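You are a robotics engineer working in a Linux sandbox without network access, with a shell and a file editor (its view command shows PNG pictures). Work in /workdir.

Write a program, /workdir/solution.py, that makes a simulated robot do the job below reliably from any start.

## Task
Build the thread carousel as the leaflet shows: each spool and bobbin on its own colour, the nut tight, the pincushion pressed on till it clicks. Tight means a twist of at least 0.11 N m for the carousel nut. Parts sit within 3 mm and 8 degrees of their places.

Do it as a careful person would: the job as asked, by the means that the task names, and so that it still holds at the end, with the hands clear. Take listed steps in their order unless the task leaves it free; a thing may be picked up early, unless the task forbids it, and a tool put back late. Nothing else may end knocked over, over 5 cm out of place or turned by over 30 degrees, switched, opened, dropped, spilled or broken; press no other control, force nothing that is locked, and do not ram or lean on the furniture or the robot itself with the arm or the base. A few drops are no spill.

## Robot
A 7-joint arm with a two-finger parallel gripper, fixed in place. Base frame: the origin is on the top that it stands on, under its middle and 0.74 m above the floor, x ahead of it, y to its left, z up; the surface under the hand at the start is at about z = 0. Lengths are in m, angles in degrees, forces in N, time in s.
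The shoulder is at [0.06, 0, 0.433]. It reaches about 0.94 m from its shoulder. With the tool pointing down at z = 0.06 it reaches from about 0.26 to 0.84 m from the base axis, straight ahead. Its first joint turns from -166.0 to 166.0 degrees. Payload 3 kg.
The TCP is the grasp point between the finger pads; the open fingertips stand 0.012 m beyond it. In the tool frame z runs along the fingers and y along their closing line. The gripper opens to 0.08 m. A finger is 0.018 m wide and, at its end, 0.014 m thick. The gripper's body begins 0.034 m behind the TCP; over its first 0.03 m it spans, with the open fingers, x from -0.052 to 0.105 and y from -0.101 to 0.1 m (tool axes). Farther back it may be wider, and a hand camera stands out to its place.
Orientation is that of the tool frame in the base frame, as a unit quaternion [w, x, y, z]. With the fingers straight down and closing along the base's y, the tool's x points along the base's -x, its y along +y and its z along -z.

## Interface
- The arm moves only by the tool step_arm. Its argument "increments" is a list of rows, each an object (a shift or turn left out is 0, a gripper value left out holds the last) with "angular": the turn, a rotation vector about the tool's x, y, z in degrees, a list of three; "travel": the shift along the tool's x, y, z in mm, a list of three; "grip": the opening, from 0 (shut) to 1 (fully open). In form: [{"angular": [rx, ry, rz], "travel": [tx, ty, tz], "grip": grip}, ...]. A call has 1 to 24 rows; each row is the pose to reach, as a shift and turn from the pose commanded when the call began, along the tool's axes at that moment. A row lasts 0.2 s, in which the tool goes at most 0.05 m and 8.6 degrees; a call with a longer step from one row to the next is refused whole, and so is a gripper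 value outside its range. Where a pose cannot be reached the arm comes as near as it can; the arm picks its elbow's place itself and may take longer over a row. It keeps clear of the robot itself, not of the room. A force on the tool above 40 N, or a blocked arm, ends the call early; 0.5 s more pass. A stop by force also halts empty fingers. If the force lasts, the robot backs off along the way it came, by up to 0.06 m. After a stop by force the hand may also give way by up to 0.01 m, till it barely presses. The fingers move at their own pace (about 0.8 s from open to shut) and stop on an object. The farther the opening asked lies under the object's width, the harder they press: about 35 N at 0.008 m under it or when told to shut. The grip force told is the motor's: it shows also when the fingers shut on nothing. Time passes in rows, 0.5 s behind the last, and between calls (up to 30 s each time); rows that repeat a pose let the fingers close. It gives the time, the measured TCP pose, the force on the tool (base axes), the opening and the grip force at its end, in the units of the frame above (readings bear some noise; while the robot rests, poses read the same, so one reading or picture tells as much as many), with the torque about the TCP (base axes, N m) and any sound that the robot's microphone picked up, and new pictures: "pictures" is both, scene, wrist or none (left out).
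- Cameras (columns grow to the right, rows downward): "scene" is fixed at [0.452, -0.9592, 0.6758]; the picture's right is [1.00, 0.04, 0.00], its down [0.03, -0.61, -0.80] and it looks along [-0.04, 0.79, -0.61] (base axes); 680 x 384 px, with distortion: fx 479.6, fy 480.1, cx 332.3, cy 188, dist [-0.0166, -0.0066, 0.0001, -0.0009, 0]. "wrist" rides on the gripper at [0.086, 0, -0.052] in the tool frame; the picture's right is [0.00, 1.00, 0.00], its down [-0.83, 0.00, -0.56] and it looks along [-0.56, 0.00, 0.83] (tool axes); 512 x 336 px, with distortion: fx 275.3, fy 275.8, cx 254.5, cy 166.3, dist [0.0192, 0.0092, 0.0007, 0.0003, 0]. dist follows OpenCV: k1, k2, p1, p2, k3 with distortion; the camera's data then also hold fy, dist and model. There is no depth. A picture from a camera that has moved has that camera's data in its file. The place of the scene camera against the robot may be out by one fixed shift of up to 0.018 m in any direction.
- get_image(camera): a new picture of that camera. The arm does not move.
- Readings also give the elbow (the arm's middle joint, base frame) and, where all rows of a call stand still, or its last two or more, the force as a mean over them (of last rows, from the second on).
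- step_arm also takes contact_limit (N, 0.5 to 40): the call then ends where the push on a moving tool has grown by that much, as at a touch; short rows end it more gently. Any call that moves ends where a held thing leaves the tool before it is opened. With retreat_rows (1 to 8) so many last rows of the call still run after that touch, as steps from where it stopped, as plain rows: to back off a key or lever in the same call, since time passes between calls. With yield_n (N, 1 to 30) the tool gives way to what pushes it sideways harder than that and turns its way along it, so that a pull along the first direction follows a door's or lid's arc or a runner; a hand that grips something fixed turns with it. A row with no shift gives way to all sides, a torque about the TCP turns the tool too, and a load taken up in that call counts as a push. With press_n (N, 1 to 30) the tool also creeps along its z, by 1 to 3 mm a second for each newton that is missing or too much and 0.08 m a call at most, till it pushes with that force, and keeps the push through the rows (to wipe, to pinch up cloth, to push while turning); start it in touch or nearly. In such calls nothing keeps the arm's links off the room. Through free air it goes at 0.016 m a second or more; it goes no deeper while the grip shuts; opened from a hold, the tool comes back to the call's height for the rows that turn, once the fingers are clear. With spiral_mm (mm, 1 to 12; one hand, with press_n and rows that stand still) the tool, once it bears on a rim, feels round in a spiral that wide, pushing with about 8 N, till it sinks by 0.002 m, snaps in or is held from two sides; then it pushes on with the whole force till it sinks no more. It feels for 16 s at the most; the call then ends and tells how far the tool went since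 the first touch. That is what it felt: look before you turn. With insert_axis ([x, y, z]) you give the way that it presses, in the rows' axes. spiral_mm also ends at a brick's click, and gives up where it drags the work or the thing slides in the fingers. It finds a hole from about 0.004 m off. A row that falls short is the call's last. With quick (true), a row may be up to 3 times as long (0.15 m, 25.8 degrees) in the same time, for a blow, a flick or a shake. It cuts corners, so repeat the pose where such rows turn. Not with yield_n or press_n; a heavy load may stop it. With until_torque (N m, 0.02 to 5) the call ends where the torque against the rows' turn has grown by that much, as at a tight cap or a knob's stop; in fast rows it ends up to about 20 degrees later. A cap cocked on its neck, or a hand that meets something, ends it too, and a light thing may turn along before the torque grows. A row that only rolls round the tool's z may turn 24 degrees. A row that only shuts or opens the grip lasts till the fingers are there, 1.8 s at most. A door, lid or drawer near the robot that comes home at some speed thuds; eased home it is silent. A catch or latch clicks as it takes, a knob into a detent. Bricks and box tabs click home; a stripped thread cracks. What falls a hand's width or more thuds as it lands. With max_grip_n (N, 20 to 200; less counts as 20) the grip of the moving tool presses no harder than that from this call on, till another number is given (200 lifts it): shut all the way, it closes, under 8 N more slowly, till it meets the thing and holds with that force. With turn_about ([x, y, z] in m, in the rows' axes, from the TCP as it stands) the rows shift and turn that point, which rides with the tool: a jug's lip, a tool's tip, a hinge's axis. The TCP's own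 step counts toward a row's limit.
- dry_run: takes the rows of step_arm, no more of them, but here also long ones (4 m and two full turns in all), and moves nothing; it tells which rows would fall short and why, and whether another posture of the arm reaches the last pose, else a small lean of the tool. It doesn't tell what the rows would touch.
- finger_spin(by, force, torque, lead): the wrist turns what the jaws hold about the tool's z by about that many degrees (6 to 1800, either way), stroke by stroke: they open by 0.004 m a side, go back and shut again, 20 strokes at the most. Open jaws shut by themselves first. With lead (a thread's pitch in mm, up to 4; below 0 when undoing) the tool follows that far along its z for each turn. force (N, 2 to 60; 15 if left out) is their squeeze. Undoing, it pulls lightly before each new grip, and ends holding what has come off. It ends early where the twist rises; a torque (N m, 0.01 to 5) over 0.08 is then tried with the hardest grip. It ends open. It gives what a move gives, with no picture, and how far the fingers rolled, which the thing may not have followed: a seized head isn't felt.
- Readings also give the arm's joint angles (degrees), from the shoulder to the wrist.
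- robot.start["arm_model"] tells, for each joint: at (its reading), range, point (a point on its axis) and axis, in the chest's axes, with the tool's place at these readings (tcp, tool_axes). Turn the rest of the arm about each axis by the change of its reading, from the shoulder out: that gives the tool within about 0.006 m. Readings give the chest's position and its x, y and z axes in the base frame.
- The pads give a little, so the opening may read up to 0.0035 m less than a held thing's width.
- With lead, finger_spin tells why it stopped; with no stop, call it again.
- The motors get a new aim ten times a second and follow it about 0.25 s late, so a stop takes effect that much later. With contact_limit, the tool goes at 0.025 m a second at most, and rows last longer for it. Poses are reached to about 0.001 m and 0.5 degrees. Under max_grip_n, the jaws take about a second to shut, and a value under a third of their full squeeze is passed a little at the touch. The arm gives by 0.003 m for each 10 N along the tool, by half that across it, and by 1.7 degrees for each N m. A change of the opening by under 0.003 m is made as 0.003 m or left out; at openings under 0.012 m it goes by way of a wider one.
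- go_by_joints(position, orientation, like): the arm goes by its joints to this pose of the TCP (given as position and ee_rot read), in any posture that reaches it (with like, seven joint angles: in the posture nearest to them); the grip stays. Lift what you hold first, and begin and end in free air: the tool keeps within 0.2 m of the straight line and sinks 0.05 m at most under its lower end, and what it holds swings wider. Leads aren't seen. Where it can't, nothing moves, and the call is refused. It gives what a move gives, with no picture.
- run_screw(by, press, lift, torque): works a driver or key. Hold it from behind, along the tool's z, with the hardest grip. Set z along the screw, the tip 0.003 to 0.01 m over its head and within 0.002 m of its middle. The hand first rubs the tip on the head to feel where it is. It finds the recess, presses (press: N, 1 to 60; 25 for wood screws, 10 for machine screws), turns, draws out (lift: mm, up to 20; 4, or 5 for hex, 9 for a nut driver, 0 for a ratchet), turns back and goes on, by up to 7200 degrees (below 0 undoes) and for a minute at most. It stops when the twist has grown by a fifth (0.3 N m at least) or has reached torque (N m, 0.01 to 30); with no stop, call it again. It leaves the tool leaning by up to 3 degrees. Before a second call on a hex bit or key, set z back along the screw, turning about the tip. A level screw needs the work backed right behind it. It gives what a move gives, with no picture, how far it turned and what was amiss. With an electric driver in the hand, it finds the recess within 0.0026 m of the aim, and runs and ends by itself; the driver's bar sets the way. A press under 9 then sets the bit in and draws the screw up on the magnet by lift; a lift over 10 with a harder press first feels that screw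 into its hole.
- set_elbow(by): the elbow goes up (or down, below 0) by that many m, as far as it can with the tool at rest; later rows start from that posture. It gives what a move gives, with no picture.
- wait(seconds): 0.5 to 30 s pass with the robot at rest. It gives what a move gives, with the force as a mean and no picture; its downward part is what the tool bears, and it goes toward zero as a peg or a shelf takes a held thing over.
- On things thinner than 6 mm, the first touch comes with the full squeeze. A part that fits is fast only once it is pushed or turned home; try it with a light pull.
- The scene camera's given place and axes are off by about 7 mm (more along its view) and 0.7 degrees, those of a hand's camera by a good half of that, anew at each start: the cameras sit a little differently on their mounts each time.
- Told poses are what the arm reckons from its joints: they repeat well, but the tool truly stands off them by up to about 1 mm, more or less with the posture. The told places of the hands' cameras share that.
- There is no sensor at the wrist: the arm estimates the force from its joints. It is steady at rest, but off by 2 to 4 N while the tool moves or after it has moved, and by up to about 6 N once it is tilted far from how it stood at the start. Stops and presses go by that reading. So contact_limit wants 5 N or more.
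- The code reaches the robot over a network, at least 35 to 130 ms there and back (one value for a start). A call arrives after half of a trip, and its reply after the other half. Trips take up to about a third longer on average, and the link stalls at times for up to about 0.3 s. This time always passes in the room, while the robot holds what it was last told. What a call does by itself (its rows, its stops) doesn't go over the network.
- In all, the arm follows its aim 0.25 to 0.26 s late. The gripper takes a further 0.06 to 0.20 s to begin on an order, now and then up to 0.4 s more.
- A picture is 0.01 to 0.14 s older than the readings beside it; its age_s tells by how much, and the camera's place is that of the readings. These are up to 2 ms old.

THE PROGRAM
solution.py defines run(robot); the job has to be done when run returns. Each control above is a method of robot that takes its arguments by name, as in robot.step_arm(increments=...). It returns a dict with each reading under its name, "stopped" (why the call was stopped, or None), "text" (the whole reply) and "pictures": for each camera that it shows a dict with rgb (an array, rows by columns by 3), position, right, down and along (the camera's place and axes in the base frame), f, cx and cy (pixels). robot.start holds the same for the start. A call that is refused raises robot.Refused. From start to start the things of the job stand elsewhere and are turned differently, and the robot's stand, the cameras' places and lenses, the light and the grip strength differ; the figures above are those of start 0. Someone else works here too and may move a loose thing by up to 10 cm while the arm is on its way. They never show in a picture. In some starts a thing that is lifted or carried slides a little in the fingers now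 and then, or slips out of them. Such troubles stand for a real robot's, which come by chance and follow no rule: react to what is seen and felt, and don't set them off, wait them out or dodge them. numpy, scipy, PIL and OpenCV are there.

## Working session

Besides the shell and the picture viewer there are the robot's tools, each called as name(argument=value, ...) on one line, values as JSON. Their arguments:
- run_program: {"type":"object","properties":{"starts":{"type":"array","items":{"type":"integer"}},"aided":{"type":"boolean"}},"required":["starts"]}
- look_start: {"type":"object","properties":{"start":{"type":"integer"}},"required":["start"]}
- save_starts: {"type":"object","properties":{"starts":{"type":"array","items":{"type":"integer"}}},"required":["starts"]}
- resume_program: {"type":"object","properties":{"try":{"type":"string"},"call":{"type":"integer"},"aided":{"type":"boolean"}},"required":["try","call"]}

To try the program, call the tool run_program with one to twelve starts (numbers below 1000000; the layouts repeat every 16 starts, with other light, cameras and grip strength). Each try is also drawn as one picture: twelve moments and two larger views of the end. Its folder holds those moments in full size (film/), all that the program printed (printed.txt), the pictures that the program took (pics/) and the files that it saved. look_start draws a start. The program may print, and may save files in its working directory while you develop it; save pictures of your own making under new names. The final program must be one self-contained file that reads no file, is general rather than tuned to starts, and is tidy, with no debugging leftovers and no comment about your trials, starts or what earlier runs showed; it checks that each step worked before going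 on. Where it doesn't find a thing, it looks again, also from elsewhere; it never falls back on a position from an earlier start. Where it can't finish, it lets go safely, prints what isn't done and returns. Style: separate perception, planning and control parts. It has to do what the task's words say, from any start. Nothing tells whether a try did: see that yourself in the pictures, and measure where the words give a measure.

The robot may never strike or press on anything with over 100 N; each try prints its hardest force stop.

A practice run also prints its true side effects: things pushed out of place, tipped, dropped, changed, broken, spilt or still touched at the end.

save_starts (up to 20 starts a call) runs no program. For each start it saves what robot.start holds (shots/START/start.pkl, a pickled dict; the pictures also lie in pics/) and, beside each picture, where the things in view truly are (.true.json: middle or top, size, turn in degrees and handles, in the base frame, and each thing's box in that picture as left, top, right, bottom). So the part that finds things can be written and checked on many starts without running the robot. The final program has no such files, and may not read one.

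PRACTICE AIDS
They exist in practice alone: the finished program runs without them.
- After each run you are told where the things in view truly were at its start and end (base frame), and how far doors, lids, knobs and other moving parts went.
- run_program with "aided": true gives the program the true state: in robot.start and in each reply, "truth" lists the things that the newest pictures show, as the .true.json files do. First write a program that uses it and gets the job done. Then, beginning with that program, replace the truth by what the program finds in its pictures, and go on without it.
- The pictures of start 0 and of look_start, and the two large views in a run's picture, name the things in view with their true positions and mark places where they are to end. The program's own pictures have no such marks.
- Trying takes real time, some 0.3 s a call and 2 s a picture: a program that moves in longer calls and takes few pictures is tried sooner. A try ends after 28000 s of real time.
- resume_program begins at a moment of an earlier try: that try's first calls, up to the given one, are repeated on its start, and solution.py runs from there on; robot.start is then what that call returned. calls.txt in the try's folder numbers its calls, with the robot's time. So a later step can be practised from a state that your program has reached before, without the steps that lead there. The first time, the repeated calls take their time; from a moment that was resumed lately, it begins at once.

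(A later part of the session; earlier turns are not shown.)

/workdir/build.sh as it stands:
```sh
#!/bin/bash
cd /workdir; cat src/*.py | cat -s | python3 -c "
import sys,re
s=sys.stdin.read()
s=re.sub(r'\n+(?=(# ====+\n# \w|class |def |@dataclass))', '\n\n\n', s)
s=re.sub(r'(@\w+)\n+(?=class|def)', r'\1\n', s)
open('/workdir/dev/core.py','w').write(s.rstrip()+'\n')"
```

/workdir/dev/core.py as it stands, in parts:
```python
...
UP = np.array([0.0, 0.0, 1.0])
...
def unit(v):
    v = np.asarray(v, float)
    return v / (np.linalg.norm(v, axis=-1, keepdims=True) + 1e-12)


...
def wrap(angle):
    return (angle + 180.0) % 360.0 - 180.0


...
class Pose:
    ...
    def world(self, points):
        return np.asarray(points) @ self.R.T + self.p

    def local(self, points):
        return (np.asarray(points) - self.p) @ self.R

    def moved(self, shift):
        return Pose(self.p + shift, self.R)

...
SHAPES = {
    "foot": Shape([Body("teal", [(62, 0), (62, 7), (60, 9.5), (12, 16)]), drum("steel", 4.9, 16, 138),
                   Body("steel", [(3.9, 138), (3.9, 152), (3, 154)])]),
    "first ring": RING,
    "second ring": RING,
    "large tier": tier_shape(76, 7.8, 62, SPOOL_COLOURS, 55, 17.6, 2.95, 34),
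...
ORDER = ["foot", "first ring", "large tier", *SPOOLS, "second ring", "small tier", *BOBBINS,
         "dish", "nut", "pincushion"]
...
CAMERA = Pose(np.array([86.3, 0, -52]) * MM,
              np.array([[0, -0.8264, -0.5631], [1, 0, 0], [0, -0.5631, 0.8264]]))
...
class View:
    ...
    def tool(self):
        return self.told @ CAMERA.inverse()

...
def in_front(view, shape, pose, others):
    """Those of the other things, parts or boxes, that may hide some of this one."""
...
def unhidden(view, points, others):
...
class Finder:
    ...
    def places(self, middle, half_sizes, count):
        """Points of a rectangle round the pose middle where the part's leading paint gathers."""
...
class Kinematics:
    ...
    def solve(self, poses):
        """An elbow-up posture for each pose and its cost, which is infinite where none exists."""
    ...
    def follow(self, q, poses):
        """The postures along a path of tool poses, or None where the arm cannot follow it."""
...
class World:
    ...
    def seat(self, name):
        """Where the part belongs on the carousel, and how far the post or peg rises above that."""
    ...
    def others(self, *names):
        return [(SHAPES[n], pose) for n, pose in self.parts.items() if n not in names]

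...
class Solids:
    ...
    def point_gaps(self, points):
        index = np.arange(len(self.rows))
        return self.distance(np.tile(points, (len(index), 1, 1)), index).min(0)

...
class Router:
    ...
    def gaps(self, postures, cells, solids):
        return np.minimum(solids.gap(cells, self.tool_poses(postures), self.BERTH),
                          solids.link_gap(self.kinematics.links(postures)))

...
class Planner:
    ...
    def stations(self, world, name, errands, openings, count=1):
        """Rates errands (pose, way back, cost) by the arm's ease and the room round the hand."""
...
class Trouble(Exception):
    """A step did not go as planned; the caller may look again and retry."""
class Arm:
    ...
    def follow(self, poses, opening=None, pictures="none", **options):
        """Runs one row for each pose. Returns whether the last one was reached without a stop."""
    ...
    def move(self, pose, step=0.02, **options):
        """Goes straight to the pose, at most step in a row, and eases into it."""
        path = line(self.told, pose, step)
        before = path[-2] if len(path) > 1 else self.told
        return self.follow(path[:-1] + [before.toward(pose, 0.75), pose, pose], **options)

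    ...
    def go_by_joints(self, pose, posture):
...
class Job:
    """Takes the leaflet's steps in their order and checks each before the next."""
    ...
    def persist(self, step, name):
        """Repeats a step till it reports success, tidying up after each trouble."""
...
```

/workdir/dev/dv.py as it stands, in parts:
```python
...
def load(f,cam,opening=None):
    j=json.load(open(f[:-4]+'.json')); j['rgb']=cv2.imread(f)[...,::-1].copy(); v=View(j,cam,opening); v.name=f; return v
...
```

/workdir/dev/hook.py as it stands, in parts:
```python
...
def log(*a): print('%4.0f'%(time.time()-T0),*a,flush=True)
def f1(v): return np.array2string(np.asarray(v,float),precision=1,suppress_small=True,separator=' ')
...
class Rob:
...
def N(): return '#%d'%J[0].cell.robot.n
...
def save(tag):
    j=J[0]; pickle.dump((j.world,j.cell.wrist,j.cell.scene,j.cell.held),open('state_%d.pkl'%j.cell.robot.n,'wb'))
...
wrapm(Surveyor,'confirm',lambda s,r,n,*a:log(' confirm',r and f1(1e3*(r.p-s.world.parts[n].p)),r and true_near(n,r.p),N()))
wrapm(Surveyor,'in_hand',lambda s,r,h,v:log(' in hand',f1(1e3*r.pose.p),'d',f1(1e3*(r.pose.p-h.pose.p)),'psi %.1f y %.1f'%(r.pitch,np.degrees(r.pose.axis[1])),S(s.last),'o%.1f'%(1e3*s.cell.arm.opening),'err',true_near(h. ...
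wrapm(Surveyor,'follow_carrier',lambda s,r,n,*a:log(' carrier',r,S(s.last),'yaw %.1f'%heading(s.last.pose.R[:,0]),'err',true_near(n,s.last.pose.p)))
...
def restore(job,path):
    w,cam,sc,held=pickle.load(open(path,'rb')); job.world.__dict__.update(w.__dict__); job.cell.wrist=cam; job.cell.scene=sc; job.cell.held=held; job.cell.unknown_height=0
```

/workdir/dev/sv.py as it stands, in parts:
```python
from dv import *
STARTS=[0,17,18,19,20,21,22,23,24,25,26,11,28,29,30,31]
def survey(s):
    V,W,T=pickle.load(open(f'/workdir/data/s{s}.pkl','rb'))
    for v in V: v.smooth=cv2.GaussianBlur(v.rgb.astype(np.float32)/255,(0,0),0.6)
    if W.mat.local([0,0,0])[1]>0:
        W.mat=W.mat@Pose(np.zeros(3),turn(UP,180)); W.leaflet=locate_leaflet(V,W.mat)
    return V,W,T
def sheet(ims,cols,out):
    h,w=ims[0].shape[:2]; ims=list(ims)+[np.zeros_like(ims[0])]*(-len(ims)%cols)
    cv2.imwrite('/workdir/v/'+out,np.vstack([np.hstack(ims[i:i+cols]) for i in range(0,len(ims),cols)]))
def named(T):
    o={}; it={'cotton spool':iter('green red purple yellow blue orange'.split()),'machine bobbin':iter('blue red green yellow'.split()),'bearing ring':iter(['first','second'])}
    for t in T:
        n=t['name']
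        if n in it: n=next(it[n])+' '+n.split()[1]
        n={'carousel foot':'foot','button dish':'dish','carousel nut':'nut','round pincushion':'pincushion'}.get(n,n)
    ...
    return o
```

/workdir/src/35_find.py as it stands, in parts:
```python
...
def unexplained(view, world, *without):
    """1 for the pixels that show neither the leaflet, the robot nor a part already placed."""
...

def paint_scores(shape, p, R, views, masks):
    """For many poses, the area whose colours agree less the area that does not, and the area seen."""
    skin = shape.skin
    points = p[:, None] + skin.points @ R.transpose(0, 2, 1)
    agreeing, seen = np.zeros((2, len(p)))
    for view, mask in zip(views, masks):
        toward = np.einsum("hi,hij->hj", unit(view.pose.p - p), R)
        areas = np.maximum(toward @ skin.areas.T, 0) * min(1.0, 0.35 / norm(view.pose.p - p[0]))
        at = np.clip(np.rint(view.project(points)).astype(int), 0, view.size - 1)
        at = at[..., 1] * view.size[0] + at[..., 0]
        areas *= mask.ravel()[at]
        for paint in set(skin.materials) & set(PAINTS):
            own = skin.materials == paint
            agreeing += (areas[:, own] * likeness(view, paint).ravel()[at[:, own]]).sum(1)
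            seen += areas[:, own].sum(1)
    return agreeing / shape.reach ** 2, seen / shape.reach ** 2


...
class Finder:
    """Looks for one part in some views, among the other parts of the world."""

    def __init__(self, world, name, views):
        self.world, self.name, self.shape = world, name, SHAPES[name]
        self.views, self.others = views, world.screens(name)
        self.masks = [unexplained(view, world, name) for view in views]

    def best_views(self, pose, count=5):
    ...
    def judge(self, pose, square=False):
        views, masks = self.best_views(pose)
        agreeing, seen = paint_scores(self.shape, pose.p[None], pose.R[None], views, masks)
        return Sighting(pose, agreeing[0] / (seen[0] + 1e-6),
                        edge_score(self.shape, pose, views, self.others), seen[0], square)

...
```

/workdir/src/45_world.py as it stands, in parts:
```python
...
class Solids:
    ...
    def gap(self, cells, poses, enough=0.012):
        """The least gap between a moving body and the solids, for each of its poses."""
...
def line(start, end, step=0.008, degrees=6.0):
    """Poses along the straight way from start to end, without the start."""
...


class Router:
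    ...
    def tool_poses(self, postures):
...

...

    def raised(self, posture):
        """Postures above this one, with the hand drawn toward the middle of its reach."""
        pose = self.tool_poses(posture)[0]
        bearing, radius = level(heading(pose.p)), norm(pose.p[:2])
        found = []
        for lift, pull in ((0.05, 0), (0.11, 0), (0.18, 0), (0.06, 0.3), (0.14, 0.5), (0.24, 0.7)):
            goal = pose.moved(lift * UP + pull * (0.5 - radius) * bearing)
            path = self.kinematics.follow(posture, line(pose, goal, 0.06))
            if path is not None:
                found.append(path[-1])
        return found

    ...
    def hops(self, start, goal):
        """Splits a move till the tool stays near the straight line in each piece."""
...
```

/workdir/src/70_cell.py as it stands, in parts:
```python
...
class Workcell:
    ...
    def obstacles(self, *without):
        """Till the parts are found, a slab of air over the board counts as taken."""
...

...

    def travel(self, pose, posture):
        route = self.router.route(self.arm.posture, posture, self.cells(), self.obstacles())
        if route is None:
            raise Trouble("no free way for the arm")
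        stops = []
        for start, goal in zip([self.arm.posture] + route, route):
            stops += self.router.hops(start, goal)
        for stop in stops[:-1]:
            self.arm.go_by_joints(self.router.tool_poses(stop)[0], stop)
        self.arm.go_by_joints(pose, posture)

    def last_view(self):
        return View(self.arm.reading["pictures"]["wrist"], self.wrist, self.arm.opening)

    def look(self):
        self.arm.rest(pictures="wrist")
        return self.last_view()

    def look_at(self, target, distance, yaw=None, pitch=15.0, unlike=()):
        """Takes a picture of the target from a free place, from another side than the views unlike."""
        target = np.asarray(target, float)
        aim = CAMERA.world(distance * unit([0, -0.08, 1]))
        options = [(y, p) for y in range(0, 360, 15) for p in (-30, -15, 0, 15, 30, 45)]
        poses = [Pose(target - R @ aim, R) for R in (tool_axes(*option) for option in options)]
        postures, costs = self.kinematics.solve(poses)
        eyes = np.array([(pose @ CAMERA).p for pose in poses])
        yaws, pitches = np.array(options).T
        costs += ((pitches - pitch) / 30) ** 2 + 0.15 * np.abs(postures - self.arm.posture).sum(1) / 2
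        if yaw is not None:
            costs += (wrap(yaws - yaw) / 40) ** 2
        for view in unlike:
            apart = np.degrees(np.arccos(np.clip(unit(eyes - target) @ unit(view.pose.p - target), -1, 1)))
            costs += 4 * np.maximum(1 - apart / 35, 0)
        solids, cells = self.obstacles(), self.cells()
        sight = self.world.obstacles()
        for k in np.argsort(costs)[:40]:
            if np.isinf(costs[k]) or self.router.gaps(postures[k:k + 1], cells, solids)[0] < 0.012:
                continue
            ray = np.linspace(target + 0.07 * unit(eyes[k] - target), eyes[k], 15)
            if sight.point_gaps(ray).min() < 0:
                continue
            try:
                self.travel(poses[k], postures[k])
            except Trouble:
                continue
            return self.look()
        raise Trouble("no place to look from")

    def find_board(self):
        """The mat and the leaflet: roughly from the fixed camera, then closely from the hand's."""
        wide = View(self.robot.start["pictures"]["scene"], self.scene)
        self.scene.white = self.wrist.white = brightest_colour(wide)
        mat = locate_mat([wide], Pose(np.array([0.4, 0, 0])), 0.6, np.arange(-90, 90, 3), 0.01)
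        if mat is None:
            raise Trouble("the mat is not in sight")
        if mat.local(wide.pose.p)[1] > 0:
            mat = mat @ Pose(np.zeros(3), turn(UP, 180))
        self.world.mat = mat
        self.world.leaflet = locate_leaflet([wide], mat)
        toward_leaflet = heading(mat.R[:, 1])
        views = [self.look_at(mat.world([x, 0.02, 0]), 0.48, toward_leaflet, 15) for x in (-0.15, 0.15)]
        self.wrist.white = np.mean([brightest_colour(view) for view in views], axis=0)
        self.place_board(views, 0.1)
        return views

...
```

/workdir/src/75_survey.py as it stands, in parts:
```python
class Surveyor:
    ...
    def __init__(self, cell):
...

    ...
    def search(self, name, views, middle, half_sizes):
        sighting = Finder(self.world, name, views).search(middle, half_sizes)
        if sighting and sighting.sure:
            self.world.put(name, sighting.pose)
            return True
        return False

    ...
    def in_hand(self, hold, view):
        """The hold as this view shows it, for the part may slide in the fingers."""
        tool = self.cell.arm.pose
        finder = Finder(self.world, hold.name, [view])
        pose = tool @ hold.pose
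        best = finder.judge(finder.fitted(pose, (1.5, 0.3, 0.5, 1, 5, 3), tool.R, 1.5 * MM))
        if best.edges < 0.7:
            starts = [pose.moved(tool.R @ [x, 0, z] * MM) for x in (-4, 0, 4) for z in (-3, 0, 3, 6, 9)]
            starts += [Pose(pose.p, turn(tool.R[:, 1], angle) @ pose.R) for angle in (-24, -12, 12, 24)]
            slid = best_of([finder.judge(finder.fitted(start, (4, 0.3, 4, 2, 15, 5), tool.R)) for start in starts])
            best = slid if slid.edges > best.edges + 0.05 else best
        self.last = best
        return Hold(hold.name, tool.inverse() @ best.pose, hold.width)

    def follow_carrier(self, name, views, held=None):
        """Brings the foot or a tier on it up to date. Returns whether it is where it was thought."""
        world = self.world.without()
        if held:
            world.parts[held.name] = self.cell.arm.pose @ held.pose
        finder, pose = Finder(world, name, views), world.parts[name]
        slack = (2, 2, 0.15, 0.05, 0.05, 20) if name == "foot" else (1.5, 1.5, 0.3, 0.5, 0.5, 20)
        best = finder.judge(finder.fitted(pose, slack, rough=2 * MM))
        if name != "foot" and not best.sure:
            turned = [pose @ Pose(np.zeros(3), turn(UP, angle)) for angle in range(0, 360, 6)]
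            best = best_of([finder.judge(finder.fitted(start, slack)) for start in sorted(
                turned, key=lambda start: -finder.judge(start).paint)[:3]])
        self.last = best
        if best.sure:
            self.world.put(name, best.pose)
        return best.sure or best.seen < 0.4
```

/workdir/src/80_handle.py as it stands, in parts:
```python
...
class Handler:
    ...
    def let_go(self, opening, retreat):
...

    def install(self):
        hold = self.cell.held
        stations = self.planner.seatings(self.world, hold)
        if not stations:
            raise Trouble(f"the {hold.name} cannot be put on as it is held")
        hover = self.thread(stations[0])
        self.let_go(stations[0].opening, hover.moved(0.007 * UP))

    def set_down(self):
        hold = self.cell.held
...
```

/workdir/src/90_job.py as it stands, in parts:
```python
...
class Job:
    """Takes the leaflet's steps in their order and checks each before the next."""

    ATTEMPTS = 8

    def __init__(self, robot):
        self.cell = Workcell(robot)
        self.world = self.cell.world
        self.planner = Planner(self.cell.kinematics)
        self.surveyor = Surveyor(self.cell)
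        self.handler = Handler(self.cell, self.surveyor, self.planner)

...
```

```bash
cd /workdir && python3 - <<'E'
p='src/70_cell.py'; s=open(p).read()
a=s.index('    def look_at('); b=s.index('    def find_board(')
s=s[:a]+'''    def viewpoints(self, target, distance, yaw, pitch, unlike):
        """Free poses of the hand that show the target, with their postures, the best first."""
        aim = CAMERA.world(distance * unit([0, -0.08, 1]))
        yaws, pitches = np.array([(y, p) for y in range(0, 360, 15) for p in (-30, -15, 0, 15, 30, 45)]).T
        poses = [Pose(target - R @ aim, R) for R in map(tool_axes, yaws, pitches)]
        postures, costs = self.kinematics.solve(poses)
        sides = unit([(pose @ CAMERA).p - target for pose in poses])
        costs += ((pitches - pitch) / 30) ** 2 + 0.075 * np.abs(postures - self.arm.posture).sum(1)
        if yaw is not None:
            costs += (wrap(yaws - yaw) / 40) ** 2
        for view in unlike:
            apart = np.degrees(np.arccos(np.clip(sides @ unit(view.pose.p - target), -1, 1)))
            costs += 4 * np.maximum(1 - apart / 35, 0)
        solids, cells, screens = self.obstacles(), self.cells(), self.world.obstacles()
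        for k in np.argsort(costs)[:min(40, (costs < 9).sum())]:
            sight = target + np.outer(np.linspace(0.07, distance, 15), sides[k])
            if (self.router.gaps(postures[k:k + 1], cells, solids)[0] > 0.012
                    and screens.point_gaps(sight).min() > 0):
                yield poses[k], postures[k]

    def look_at(self, target, distance, yaw=None, pitch=15.0, unlike=()):
        """Takes a picture of the target from a free place, from another side than the views unlike."""
        for farther in (0.0, 0.05, 0.11, 0.2):
            for pose, posture in self.viewpoints(np.asarray(target), distance + farther, yaw, pitch, unlike):
                try:
                    self.travel(pose, posture)
                except Trouble:
                    continue
                return self.look()
        raise Trouble("no place to look from")

'''+s[b:]
open(p,'w').write(s)
p='src/80_handle.py'; s=open(p).read()
s=s.replace("""        self.let_go(stations[0].opening, hover.moved(0.007 * UP))
""","""        self.let_go(stations[0].opening, hover.moved(0.007 * UP))
        self.world.parts[hold.name].p = self.world.seat(hold.name)[0].p
""")
open(p,'w').write(s)
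E
./build.sh
```

```text
(no output)
```

run_program(starts=[0], aided=true)

```text
start 0: the program ran to its end; ended at 426 s after 226 calls; force stops 0; side effects: none; picture: runs/010_start0/film.png
truly, at the start (base frame, m): carousel foot middle [0.472, -0.191, 0.085], turned -45.0 degrees; bearing ring middle [0.457, -0.341, 0.012], turned 150.0 degrees; bearing ring middle [0.5, -0.407, 0.011], turned -33.0 degrees; large tier middle [0.639, -0.265, 0.039], turned -45.0 degrees; cotton spool middle [0.228, -0.122, 0.029], turned 33.0 degrees; cotton spool middle [0.314, -0.181, 0.029], turned -49.0 degrees; cotton spool middle [0.306, -0.113, 0.029], turned -10.0 degrees; cotton spool middle [0.358, -0.135, 0.029], turned 167.0 degrees; cotton spool middle [0.309, 0.073, 0.029], turned 114.0 degrees; cotton spool middle [0.531, -0.105, 0.029], turned -69.0 degrees; small tier middle [0.429, 0.054, 0.026], turned 134.0 degrees; machine bobbin middle [0.65, -0.483, 0.018], turned 47.0 degrees; machine bobbin middle [0.478, -0.377, 0.014], turned 94.0 degrees; machine bobbin middle [0.686, -0.362, 0.014], turned -142.0 degrees; machine bobbin middle [0.729, -0.446, 0.009], turned -7.0 degrees; button dish middle [0.398, -0.284, 0.014], turned -44.0 degrees
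truly, at the end (base frame, m): carousel foot middle [0.472, -0.191, 0.085], turned -45.0 degrees; bearing ring middle [0.457, -0.341, 0.012], turned 150.0 degrees; bearing ring middle [0.473, -0.191, 0.028], turned -125.0 degrees; large tier middle [0.639, -0.265, 0.039], turned -45.0 degrees; cotton spool middle [0.228, -0.122, 0.029], turned 33.0 degrees; cotton spool middle [0.314, -0.181, 0.029], turned -49.0 degrees; cotton spool middle [0.306, -0.113, 0.029], turned -10.0 degrees; cotton spool middle [0.358, -0.135, 0.029], turned 167.0 degrees; cotton spool middle [0.309, 0.073, 0.029], turned 114.0 degrees; cotton spool middle [0.531, -0.105, 0.029], turned -69.0 degrees; small tier middle [0.429, 0.054, 0.026], turned 134.0 degrees; machine bobbin middle [0.65, -0.483, 0.018], turned 47.0 degrees; machine bobbin middle [0.478, -0.377, 0.014], turned 94.0 degrees; machine bobbin middle [0.686, -0.362, 0.014], turned -142.0 degrees; machine bobbin middle [0.729, -0.446, 0.009], turned -7.0 degrees; button dish middle [0.398, -0.284, 0.014], turned -44.0 degrees
  38 stock #28 mount [ 1.4  2.8 -1.8]
  43  inspect foot [ 472.  -191.5   85. ] tilt 0 err [ 0.  -0.5  0. ]
  43 == first ring #32
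  46  inspect first ring [ 500.  -407.8   10.5] tilt 29 err [-0.  -0.8 -0.5]
  47  pick psi 28 c1.3(y62 p1 r-9 o43)
  49  confirm [-0.1  0.3  1.1] [-0.1 -0.5  0.6] #40
  53  in hand [-6.  -0.3  9.6] d [ 0.6 -0.3  0.1] psi 28.7 y 0.1 p0.76 e0.73 s2.5 o28.8 err [-0.1 -1.3  0.7] #43
  53  thread c1.1(y-28 p29 r0 o37) #43
  56  in hand [-6.8 -0.6  9.7] d [-0.8 -0.3  0. ] psi 27.0 y 0.6 p0.57 e0.71 s1.2 o28.8 err [-0.6 -0.5  1.1] #47
  56  carrier True p0.93 e0.75 s1.1 yaw 0.4 err [ 0.1 -1.   0. ]
  57  in hand [-6.9 -0.7  9.8] d [-0.1 -0.1  0.1] psi 27.1 y 0.8 p0.65 e0.71 s1.2 o28.8 err [ 0.2 -0.9  1.2] #49
  57  carrier True p0.89 e0.75 s1.1 yaw 0.4 err [ 0.2 -0.7  0.1]
  61  let go at [ 472.1 -191.6  119.9] F [-0.2, -1.4, 0.0] #52
  62    #53 step_arm stopped: None heard: thud F [-0.2, -1.4, 0.4] 
  66  carrier True p0.71 e0.68 s1.8 yaw 2.3 err [ 0.1 -0.6  0.2]
  66  seated False p0.00 e0.81 s0.0 off [ 0.6 -0.6  0.8] err [-0.3 -1.2  1. ] #59
  66 == first ring #59
  69  find again first ring #66
first ring: the first ring is not in sight
  82 == first ring #83
  86  find again first ring #90
first ring: the first ring is not in sight
  99 == first ring #108
 102  find again first ring #114
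first ring: the first ring is not in sight
 115 == first ring #132
 119  find again first ring #138
first ring: the first ring is not in sight
 133 == first ring #155
 136  find again first ring #161
first ring: the first ring is not in sight
 148 == first ring #179
 152  find again first ring #185
first ring: the first ring is not in sight
 165 == first ring #203
 168  find again first ring #209
first ring: the first ring is not in sight
 181 GAVE UP no attempt at the first ring succeeded
```

```bash
cd /workdir && python3 - <<'E'
p='src/35_find.py'; s=open(p).read()
s=s.replace('''def paint_scores(shape, p, R, views, masks):
''','''def paint_scores(shape, p, R, views, masks, others=()):
''')
s=s.replace('''        areas *= mask.ravel()[at]
''','''        areas *= mask.ravel()[at] * unhidden(view, points.reshape(-1, 3), in_front(
            view, shape, Pose(p[0]), others)).reshape(at.shape)
''')
s=s.replace('''    def __init__(self, world, name, views):
        self.world, self.name, self.shape = world, name, SHAPES[name]
        self.views, self.others = views, world.screens(name)
        self.masks = [unexplained(view, world, name) for view in views]
''','''    def __init__(self, world, name, views, aloft=False):
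        """A part that is aloft, in the hand or on the carousel, may show in front of the others."""
        self.world, self.name, self.shape = world, name, SHAPES[name]
        self.views, self.others = views, world.screens(name)
        self.masks = [view.open if aloft else unexplained(view, world, name) for view in views]
''')
s=s.replace("paint_scores(self.shape, pose.p[None], pose.R[None], views, masks)","paint_scores(self.shape, pose.p[None], pose.R[None], views, masks, self.others)")
open(p,'w').write(s)
p='src/75_survey.py'; s=open(p).read()
s=s.replace("finder = Finder(self.world, hold.name, [view])","finder = Finder(self.world, hold.name, [view], aloft=True)")
s=s.replace("Finder(world, name, views), world","Finder(world, name, views, aloft=True), world")
open(p,'w').write(s)
p='src/90_job.py'; s=open(p).read()
s=s.replace("Finder(self.world, name, views)","Finder(self.world, name, views, aloft=True)")
s=s.replace("ATTEMPTS = 8","ATTEMPTS = 4")
open(p,'w').write(s)
E
./build.sh
```

```text
(no output)
```

run_program(starts=[0], aided=true)

```text
start 0: the program ran to its end; ended at 340 s after 171 calls; force stops 0; side effects: thread spool red is still touched; picture: runs/011_start0/film.png
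truly, at the start (base frame, m): carousel foot middle [0.472, -0.191, 0.085], turned -45.0 degrees; bearing ring middle [0.457, -0.341, 0.012], turned 150.0 degrees; bearing ring middle [0.5, -0.407, 0.011], turned -33.0 degrees; large tier middle [0.639, -0.265, 0.039], turned -45.0 degrees; cotton spool middle [0.228, -0.122, 0.029], turned 33.0 degrees; cotton spool middle [0.314, -0.181, 0.029], turned -49.0 degrees; cotton spool middle [0.306, -0.113, 0.029], turned -10.0 degrees; cotton spool middle [0.358, -0.135, 0.029], turned 167.0 degrees; cotton spool middle [0.309, 0.073, 0.029], turned 114.0 degrees; cotton spool middle [0.531, -0.105, 0.029], turned -69.0 degrees; small tier middle [0.429, 0.054, 0.026], turned 134.0 degrees; machine bobbin middle [0.65, -0.483, 0.018], turned 47.0 degrees; machine bobbin middle [0.478, -0.377, 0.014], turned 94.0 degrees; machine bobbin middle [0.686, -0.362, 0.014], turned -142.0 degrees; machine bobbin middle [0.729, -0.446, 0.009], turned -7.0 degrees; button dish middle [0.398, -0.284, 0.014], turned -44.0 degrees
truly, at the end (base frame, m): carousel foot middle [0.472, -0.191, 0.085], turned -45.0 degrees; bearing ring middle [0.362, -0.043, 0.012], turned -154.0 degrees; large tier middle [0.473, -0.191, 0.063], turned -99.0 degrees; cotton spool middle [0.228, -0.122, 0.029], turned 33.0 degrees; cotton spool middle [0.605, -0.327, 0.074], turned 121.0 degrees; cotton spool middle [0.306, -0.113, 0.029], turned -10.0 degrees; cotton spool middle [0.358, -0.135, 0.029], turned 167.0 degrees; cotton spool middle [0.309, 0.073, 0.029], turned 114.0 degrees; cotton spool middle [0.531, -0.105, 0.029], turned -69.0 degrees; small tier middle [0.429, 0.054, 0.026], turned 134.0 degrees; machine bobbin middle [0.65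, -0.483, 0.018], turned 47.0 degrees; machine bobbin middle [0.478, -0.377, 0.014], turned 94.0 degrees; machine bobbin middle [0.686, -0.362, 0.014], turned -142.0 degrees; machine bobbin middle [0.729, -0.446, 0.009], turned -7.0 degrees; button dish middle [0.398, -0.284, 0.014], turned -44.0 degrees; carousel nut middle [0.747, -0.356, 0.023], turned -73.0 degrees
r-0 o34) #92
 109  in hand [-0.2 -0.1 24.6] d [0.  0.4 0.2] psi -0.2 y -0.3 p0.81 e0.75 s2.0 o25.3 err [-0.9 -0.5  0.2] #96
 109  carrier True p0.00 e0.00 s0.0 yaw 0.6 err [-0.1 -0.5  0.1]
 116  let go at [ 472.3 -191.5  108.4] F [-0.2, -1.7, -0.9] #99
 121  carrier True p0.00 e0.57 s0.0 yaw 0.6 err [-0.  -0.8  0.1]
 121  seated True p0.84 e0.92 s5.0 off [ 0.6 -0.2  0.1] err [-0.5 -0.7  0.2] #105
 121 == red spool #105
 125  inspect red spool [ 313.6 -182.1   28.9] tilt 0 err [-0.4 -1.1 -0.1]
 125  pick psi 0 c0.4(y-150 p-0 r-0 o42)
 128  confirm [-0.  0. -0.] [-0.4 -1.1 -0.1] #115
 133  in hand [-0.6  0.3  6.1] d [-0.8  0.3 -0.2] psi 1.2 y -0.3 p0.93 e0.82 s1.6 o27.8 err [-0.9 -1.2  0.2] #118
 133  thread c0.0(y140 p1 r-0 o36) #118
red spool: no free way for the arm
 140  in hand [-0.3 -0.6  5.9] d [ 0.3 -0.8 -0.1] psi 0.9 y -0.0 p0.96 e0.79 s1.6 o27.8 err [-0.2 -1.6  0.6] #123
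 142  let go at [ 603.7 -326.1   29.4] F [0.4, -1.1, 0.0] #124
 144 == red spool #126
 146  inspect red spool [ 602.5 -325.7   29. ] tilt 0 err [-0.5 -0.7 -0. ]
 146  pick psi 0 c0.0(y-80 p0 r0 o42)
 148  confirm [-0.1  0.1 -0.1] [-0.6 -0.7 -0.1] #134
 153  in hand [-0.7 -0.6  6.5] d [-0.8 -0.6 -0.1] psi 0.8 y 0.1 p0.96 e0.79 s1.6 o28.2 err [-0.2 -1.6 -0.3] #137
 153  thread c0.3(y-159 p1 r0 o36) #137
red spool: no free way for the arm
 157  in hand [-0.2 -0.8  6.4] d [ 0.5 -0.2 -0.1] psi 0.7 y 0.2 p0.95 e0.83 s1.6 o28.2 err [-0.4 -1.6  0.2] #140
 159  let go at [ 603.7 -325.3   29.8] F [-0.9, -1.1, 0.4] #141
 160 == red spool #143
 163  inspect red spool [ 603.  -324.8   29. ] tilt 0 err [-0.  -0.8 -0. ]
 163  pick psi -10 c0.0(y150 p-10 r-0 o42)
 165  confirm [-0.  -0.  -0.1] [-0.1 -0.8 -0.1] #151
 170  in hand [-0.2  0.5  6. ] d [-1.   0.5 -0.3] psi -7.7 y -0.4 p0.95 e0.79 s1.7 o28.2 err [-1.1  0.  -0.1] #154
 170  thread c0.1(y33 p-8 r-0 o36) #154
red spool: no free way for the arm
 173  in hand [0.3 0.7 5.9] d [ 0.5  0.2 -0.1] psi -7.6 y -0.5 p0.94 e0.79 s1.6 o28.2 err [-0.7 -0.7  0.4] #157
 175  let go at [ 604.4 -326.4   29.8] F [-0.1, -0.8, -1.2] #158
 176 == red spool #160
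 179  inspect red spool [ 605.6 -327.    29. ] tilt 0 err [-0.4 -1.  -0. ]
 179  pick psi -10 c0.0(y147 p-10 r-0 o42)
 181  confirm [-0.  0. -0.] [-0.5 -0.9 -0.1] #168
 184  in hand [0.  0.4 6.2] d [-0.7  0.4 -0.3] psi -8.1 y -0.1 p0.93 e0.78 s1.7 o28.2 err [-0.6 -0.2  0.6] #171
 184  thread c0.1(y-50 p-8 r-0 o36) #171
red spool: no free way for the arm
 185 GAVE UP no attempt at the red spool succeeded
```

```bash
cd /workdir && python3 - <<'E'
p='src/45_world.py'; s=open(p).read()
s=s.replace('''    def raised(self, posture):
''','''    def way_out(self, pose, posture, cells, solids):
        """The nearest pose with room all round that a straight move reaches, and its posture."""
        for direction in (UP, unit(UP - pose.axis), -pose.axis):
            poses = [pose.moved(far * direction) for far in np.arange(0, 0.18, 0.01)]
            gaps = solids.gap(cells, poses, self.BERTH)
            free = np.argmax(gaps > self.BERTH - 1e-6)
            if free and gaps[:free].min() > min(gaps[0], 0.003) - 0.001:
                path = self.kinematics.follow(posture, line(pose, poses[free], 0.03))
                if path is not None:
                    return poses[free], path[-1]
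        return pose, posture

    def raised(self, posture):
''')
open(p,'w').write(s)
p='src/70_cell.py'; s=open(p).read()
a=s.index('    def travel('); b=s.index('    def last_view(')
s=s[:a]+'''    def travel(self, pose, posture):
        """Goes by the joints through free air, and in straight lines out of and into tight places."""
        cells, solids, here = self.cells(), self.obstacles(), self.arm.told
        out, first = self.router.way_out(here, self.arm.posture, cells, solids)
        over, last = self.router.way_out(pose, posture, cells, solids)
        route = self.router.route(first, last, cells, solids)
        if route is None:
            raise Trouble("no free way for the arm")
        if out is not here:
            self.arm.move(out)
        stops = []
        for start, goal in zip([first] + route, route):
            stops += self.router.hops(start, goal)
        for stop in stops[:-1]:
            self.arm.go_by_joints(self.router.tool_poses(stop)[0], stop)
        self.arm.go_by_joints(over, last)
        if over is not pose and not self.arm.move(pose, 0.012):
            raise Trouble("the arm stopped short of its goal")

'''+s[b:]
open(p,'w').write(s)
p='dev/hook.py'; s=open(p).read()
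s=s.replace("""'d',f1(1e3*(r.pose.p-h.pose.p)),""","""'cam',f1(1e3*v.tool.local(s.last.pose.p)),'told',f1(1e3*s.cell.arm.told.local(s.cell.arm.pose.p)),'d',f1(1e3*(r.pose.p-h.pose.p)),""")
open(p,'w').write(s)
E
./build.sh; sed -n 1,32p runs/011_start0/printed.txt | cut -c1-170; sed -n 112,120p runs/011_start0/calls.txt | cut -c1-300
```

```text
  40 stock #28 mount [ 1.6  2.7 -1.6]
  45  inspect foot [ 472.2 -191.7   85. ] tilt 0 err [ 0.2 -0.7  0. ]
  45 == first ring #32
  47  inspect first ring [ 500.  -407.7   10.4] tilt 29 err [ 0.  -0.7 -0.6]
  49  pick psi 28 c1.5(y61 p0 r-10 o43)
  51  confirm [-0.1  0.3  0.8] [-0.1 -0.4  0.2] #40
  55  in hand [-5.7 -0.3  9.7] d [ 0.6 -0.3  0.1] psi 29.5 y -0.8 p0.74 e0.72 s2.6 o29.1 err [-0.9 -1.2  0.7] #43
  55  thread c1.0(y-30 p29 r-1 o37) #43
  58  in hand [-6.7 -0.7  9.7] d [-1.  -0.4 -0.1] psi 28.7 y -0.1 p0.64 e0.73 s2.5 o29.1 err [ 0.2 -0.5  0.7] #47
  58  carrier True p0.84 e0.75 s1.1 yaw -0.1 err [-0.  -0.6  0. ]
  59  in hand [-6.5 -0.8  9.7] d [ 0.1 -0.1  0. ] psi 29.1 y 0.1 p0.64 e0.81 s2.6 o29.1 err [-0.4 -0.7  0.1] #49
  59  carrier True p0.90 e0.74 s1.1 yaw -0.0 err [-0.2 -0.7  0. ]
  63  let go at [ 472.  -191.8  119.8] F [-0.1, -1.4, -0.1] #52
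  65    #53 step_arm stopped: None heard: thud F [-0.1, -1.4, 0.3] 
  69  carrier True p0.75 e0.71 s1.8 yaw 0.6 err [-0.1 -0.5  0.1]
  69  seated True p0.81 e0.81 s4.3 off [ 0.5 -0.2  0.6] err [-0.5 -0.7  0.7] #59
  71 == aside second ring #59
  75  inspect second ring [ 456.3 -341.3   12.2] tilt 18 err [-0.7 -0.3  0.2]
  75  pick psi 20 c0.3(y-27 p2 r-3 o43)
  77  confirm [ 0.7 -0.4 -0.2] [-0.1 -0.7  0. ] #68
  82  in hand [-5.7 -0.5 11. ] d [-0.2 -0.5 -0.1] psi 3.6 y -3.1 p0.93 e0.73 s2.2 o29.1 err [-0.1 -1.1  0.4] #71
  87  in hand [-5.5 -0.4 10.9] d [ 0.2  0.1 -0.1] psi 3.7 y -3.4 p0.92 e0.86 s2.2 o29.1 err [ 0.3 -0.3  0.1] #77
  89  let go at [362.6 -43.8  13.4] F [0.8, -0.8, -1.1] #78
  92 == large tier #80
  95  inspect large tier [ 638.3 -265.5   39. ] tilt 0 err [-0.7 -0.5 -0. ]
  97  pick psi 0 c0.0(y-65 p-0 r-0 o38)
  99  confirm [0.2 0.1 0.2] [-0.5 -0.4  0.2] #89
 106  in hand [-0.2 -0.5 24.4] d [ 0.2 -0.5 -0.4] psi -0.1 y -0.1 p0.85 e0.77 s2.0 o25.3 err [-0.5 -0.7  0.6] #92
 106  thread c1.2(y-119 p-0 r-0 o34) #92
 109  in hand [-0.2 -0.1 24.6] d [0.  0.4 0.2] psi -0.2 y -0.3 p0.81 e0.75 s2.0 o25.3 err [-0.9 -0.5  0.2] #96
 109  carrier True p0.00 e0.00 s0.0 yaw 0.6 err [-0.1 -0.5  0.1]
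 116  let go at [ 472.3 -191.5  108.4] F [-0.2, -1.7, -0.9] #99
112 225.2 s go_by_joints
113 232.6 s go_by_joints
114 232.6 s dry_run
115 233.4 s step_arm
116 237.7 s step_arm
117 239.3 s step_arm
118 241.1 s step_arm
119 244.1 s go_by_joints
120 246.3 s go_by_joints
```

```bash
cd /workdir && cat >> dev/hook.py <<'E'
def resumed(robot,try_,call,start):
    r=Rob(robot); r.n=call
    if 'arm_model' not in r.start:
        print('no arm model in resumed start'); r.start=dict(r.start); r.start['arm_model']=pickle.load(open(f'/workdir/shots/{start%16}/start.pkl','rb'))['arm_model']
    j=Job(r); restore(j,f'/workdir/runs/{try_}/state_{call}.pkl'); return j
E
cat > solution.py <<'E'
import sys; sys.path.insert(0,'/workdir/dev')
from hook import *
def run(robot):
    j=resumed(robot,'011_start0',105,0)
    try:
        for n in ORDER[3:-2]: j.persist(j.build,n)
        save(''); log('stop at nut',N())
    except Trouble as t: log('GAVE UP',t)
E
```

```text
(no output)
```

resume_program(try="011_start0", call=105, aided=true)

```text
start 0: the program ran to its end; ended at 939 s after 420 calls; force stops 0; side effects: thread bobbin red is still touched; picture: runs/012_start0/film.png
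truly, at the start (base frame, m): carousel foot middle [0.472, -0.191, 0.085], turned -45.0 degrees; bearing ring middle [0.457, -0.341, 0.012], turned 150.0 degrees; bearing ring middle [0.5, -0.407, 0.011], turned -33.0 degrees; large tier middle [0.639, -0.265, 0.039], turned -45.0 degrees; cotton spool middle [0.228, -0.122, 0.029], turned 33.0 degrees; cotton spool middle [0.314, -0.181, 0.029], turned -49.0 degrees; cotton spool middle [0.306, -0.113, 0.029], turned -10.0 degrees; cotton spool middle [0.358, -0.135, 0.029], turned 167.0 degrees; cotton spool middle [0.309, 0.073, 0.029], turned 114.0 degrees; cotton spool middle [0.531, -0.105, 0.029], turned -69.0 degrees; small tier middle [0.429, 0.054, 0.026], turned 134.0 degrees; machine bobbin middle [0.65, -0.483, 0.018], turned 47.0 degrees; machine bobbin middle [0.478, -0.377, 0.014], turned 94.0 degrees; machine bobbin middle [0.686, -0.362, 0.014], turned -142.0 degrees; machine bobbin middle [0.729, -0.446, 0.009], turned -7.0 degrees; button dish middle [0.398, -0.284, 0.014], turned -44.0 degrees
truly, at the end (base frame, m): carousel foot middle [0.472, -0.191, 0.085], turned -45.0 degrees; large tier middle [0.472, -0.19, 0.063], turned -101.0 degrees; cotton spool middle [0.526, -0.201, 0.061], turned 92.0 degrees; cotton spool middle [0.419, -0.18, 0.061], turned -121.0 degrees; cotton spool middle [0.454, -0.138, 0.061], turned 87.0 degrees; cotton spool middle [0.49, -0.242, 0.061], turned -56.0 degrees; cotton spool middle [0.508, -0.15, 0.061], turned -172.0 degrees; cotton spool middle [0.436, -0.231, 0.061], turned -59.0 degrees; small tier middle [0.472, -0.191, 0.12], turned 117.0 degrees; machine bobbin middle [0.65, -0.483, 0.018], turned 47.0 degrees; machine bobbin middle [0.506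, -0.171, 0.134], turned 102.0 degrees; machine bobbin middle [0.686, -0.362, 0.014], turned -142.0 degrees; machine bobbin middle [0.73, -0.449, 0.006], turned -1.0 degrees; button dish middle [0.398, -0.284, 0.014], turned -44.0 degrees; carousel nut middle [0.747, -0.356, 0.023], turned -73.0 degrees; round pincushion middle [0.82, -0.326, 0.028], turned 141.0 degrees
d bobbin: the red bobbin does not go on
 496  in hand [-2.9  0.3 12.1] cam [-3.2 -0.2 11.9] told [ 0.2  0.5 -0.1] d [0.7 0.2 0.2] psi -0.7 y -0.4 p0.92 e0.69 s2.6 o19.8 err [-2.3 -0.1 -1.1] #491
 497  let go at [413.8 -15.5  14.3] F [-1.3, -1.3, 1.1] #492
 498 == red bobbin #494
 501  inspect red bobbin [415.6 -16.8  14. ] tilt 0 err [-0.4 -0.8 -0. ]
 503  pick psi 0 c0.0(y134 p-0 r-0 o34)
 506  confirm [ 0.1  0.1 -0. ] [-0.4 -0.7 -0. ] #502
 509  in hand [-2.8  0.3 12.6] cam [-3.3 -0.3 12.5] told [ 0.   0.4 -0. ] d [-2.6  0.3  1.1] psi -1.1 y -0.5 p0.92 e0.67 s2.6 o19.8 err [-1.8  1.8 -1.7] #505
 509  thread c0.6(y-131 p-1 r-0 o28) #505
 514  in hand [-3.9  0.1 12.5] cam [-3.3 -0.1 12.4] told [ 0.4  0.1 -0.6] d [-1.1 -0.3 -0.2] psi -1.6 y -0.5 p0.93 e0.69 s2.6 o19.8 err [-2.1 -2.4 -1.5] #510
 514  carrier True p0.82 e0.81 s1.0 yaw 28.4 err [-0.5 -0.4  1.5]
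 518    #512 step_arm stopped: stopped in row 8: the force on the tool changed by as much as was asked; the commanded pose now lies on the row's line, as far along as the tool got heard: None F [-1.7, -2.4, 0.5] 
 520  in hand [-3.9 -0.  12.5] cam [-3.4 -0.2 12.4] told [-0.5 -0.3 -0.1] d [ 0.  -0.1 -0. ] psi -2.3 y -0.5 p0.95 e0.75 s2.5 o19.8 err [-3.  -2.7 -1.8] #514
 520  carrier True p0.82 e0.83 s0.9 yaw 28.0 err [-0.3 -0.4  1.4]
 522  in hand [-4.1 -0.  12.3] cam [-3.7 -0.3 12.6] told [-1.  -0.7  0.5] d [-0.2  0.  -0.1] psi -2.1 y -0.5 p0.94 e0.75 s2.6 o19.8 err [-3.2 -2.8 -1.9] #516
 522  carrier True p0.76 e0.83 s0.9 yaw 28.0 err [-0.3 -0.5  1.5]
 525    #518 step_arm stopped: stopped in row 8: the force on the tool changed by as much as was asked; the commanded pose now lies on the row's line, as far along as the tool got heard: None F [-0.8, -1.3, -0.1] 
 527  in hand [-3.6 -0.2 12.4] cam [-3.2 -0.2 12.2] told [-0.6 -0.3  0.2] d [ 0.5 -0.2  0.1] psi -2.4 y -0.5 p0.92 e0.76 s2.5 o19.8 err [-2.8 -3.  -1.2] #520
 527  carrier True p0.82 e0.84 s0.9 yaw 27.8 err [-0.2 -0.3  1.5]
 529  in hand [-3.7  0.1 12.4] cam [-3.4 -0.4 12.4] told [-0.7  0.2  0.3] d [-0.1  0.3 -0. ] psi -2.2 y -0.5 p0.93 e0.75 s2.5 o19.8 err [-2.9 -3.2 -1.3] #522
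 529  carrier True p0.81 e0.83 s0.9 yaw 27.8 err [ 0.  -0.5  1.5]
 532    #524 step_arm stopped: stopped in row 7: the force on the tool changed by as much as was asked; the commanded pose now lies on the row's line, as far along as the tool got heard: None F [-0.9, -1.7, 1.0] 
red bobbin: the red bobbin does not go on
 534 GAVE UP no attempt at the red bobbin succeeded
```

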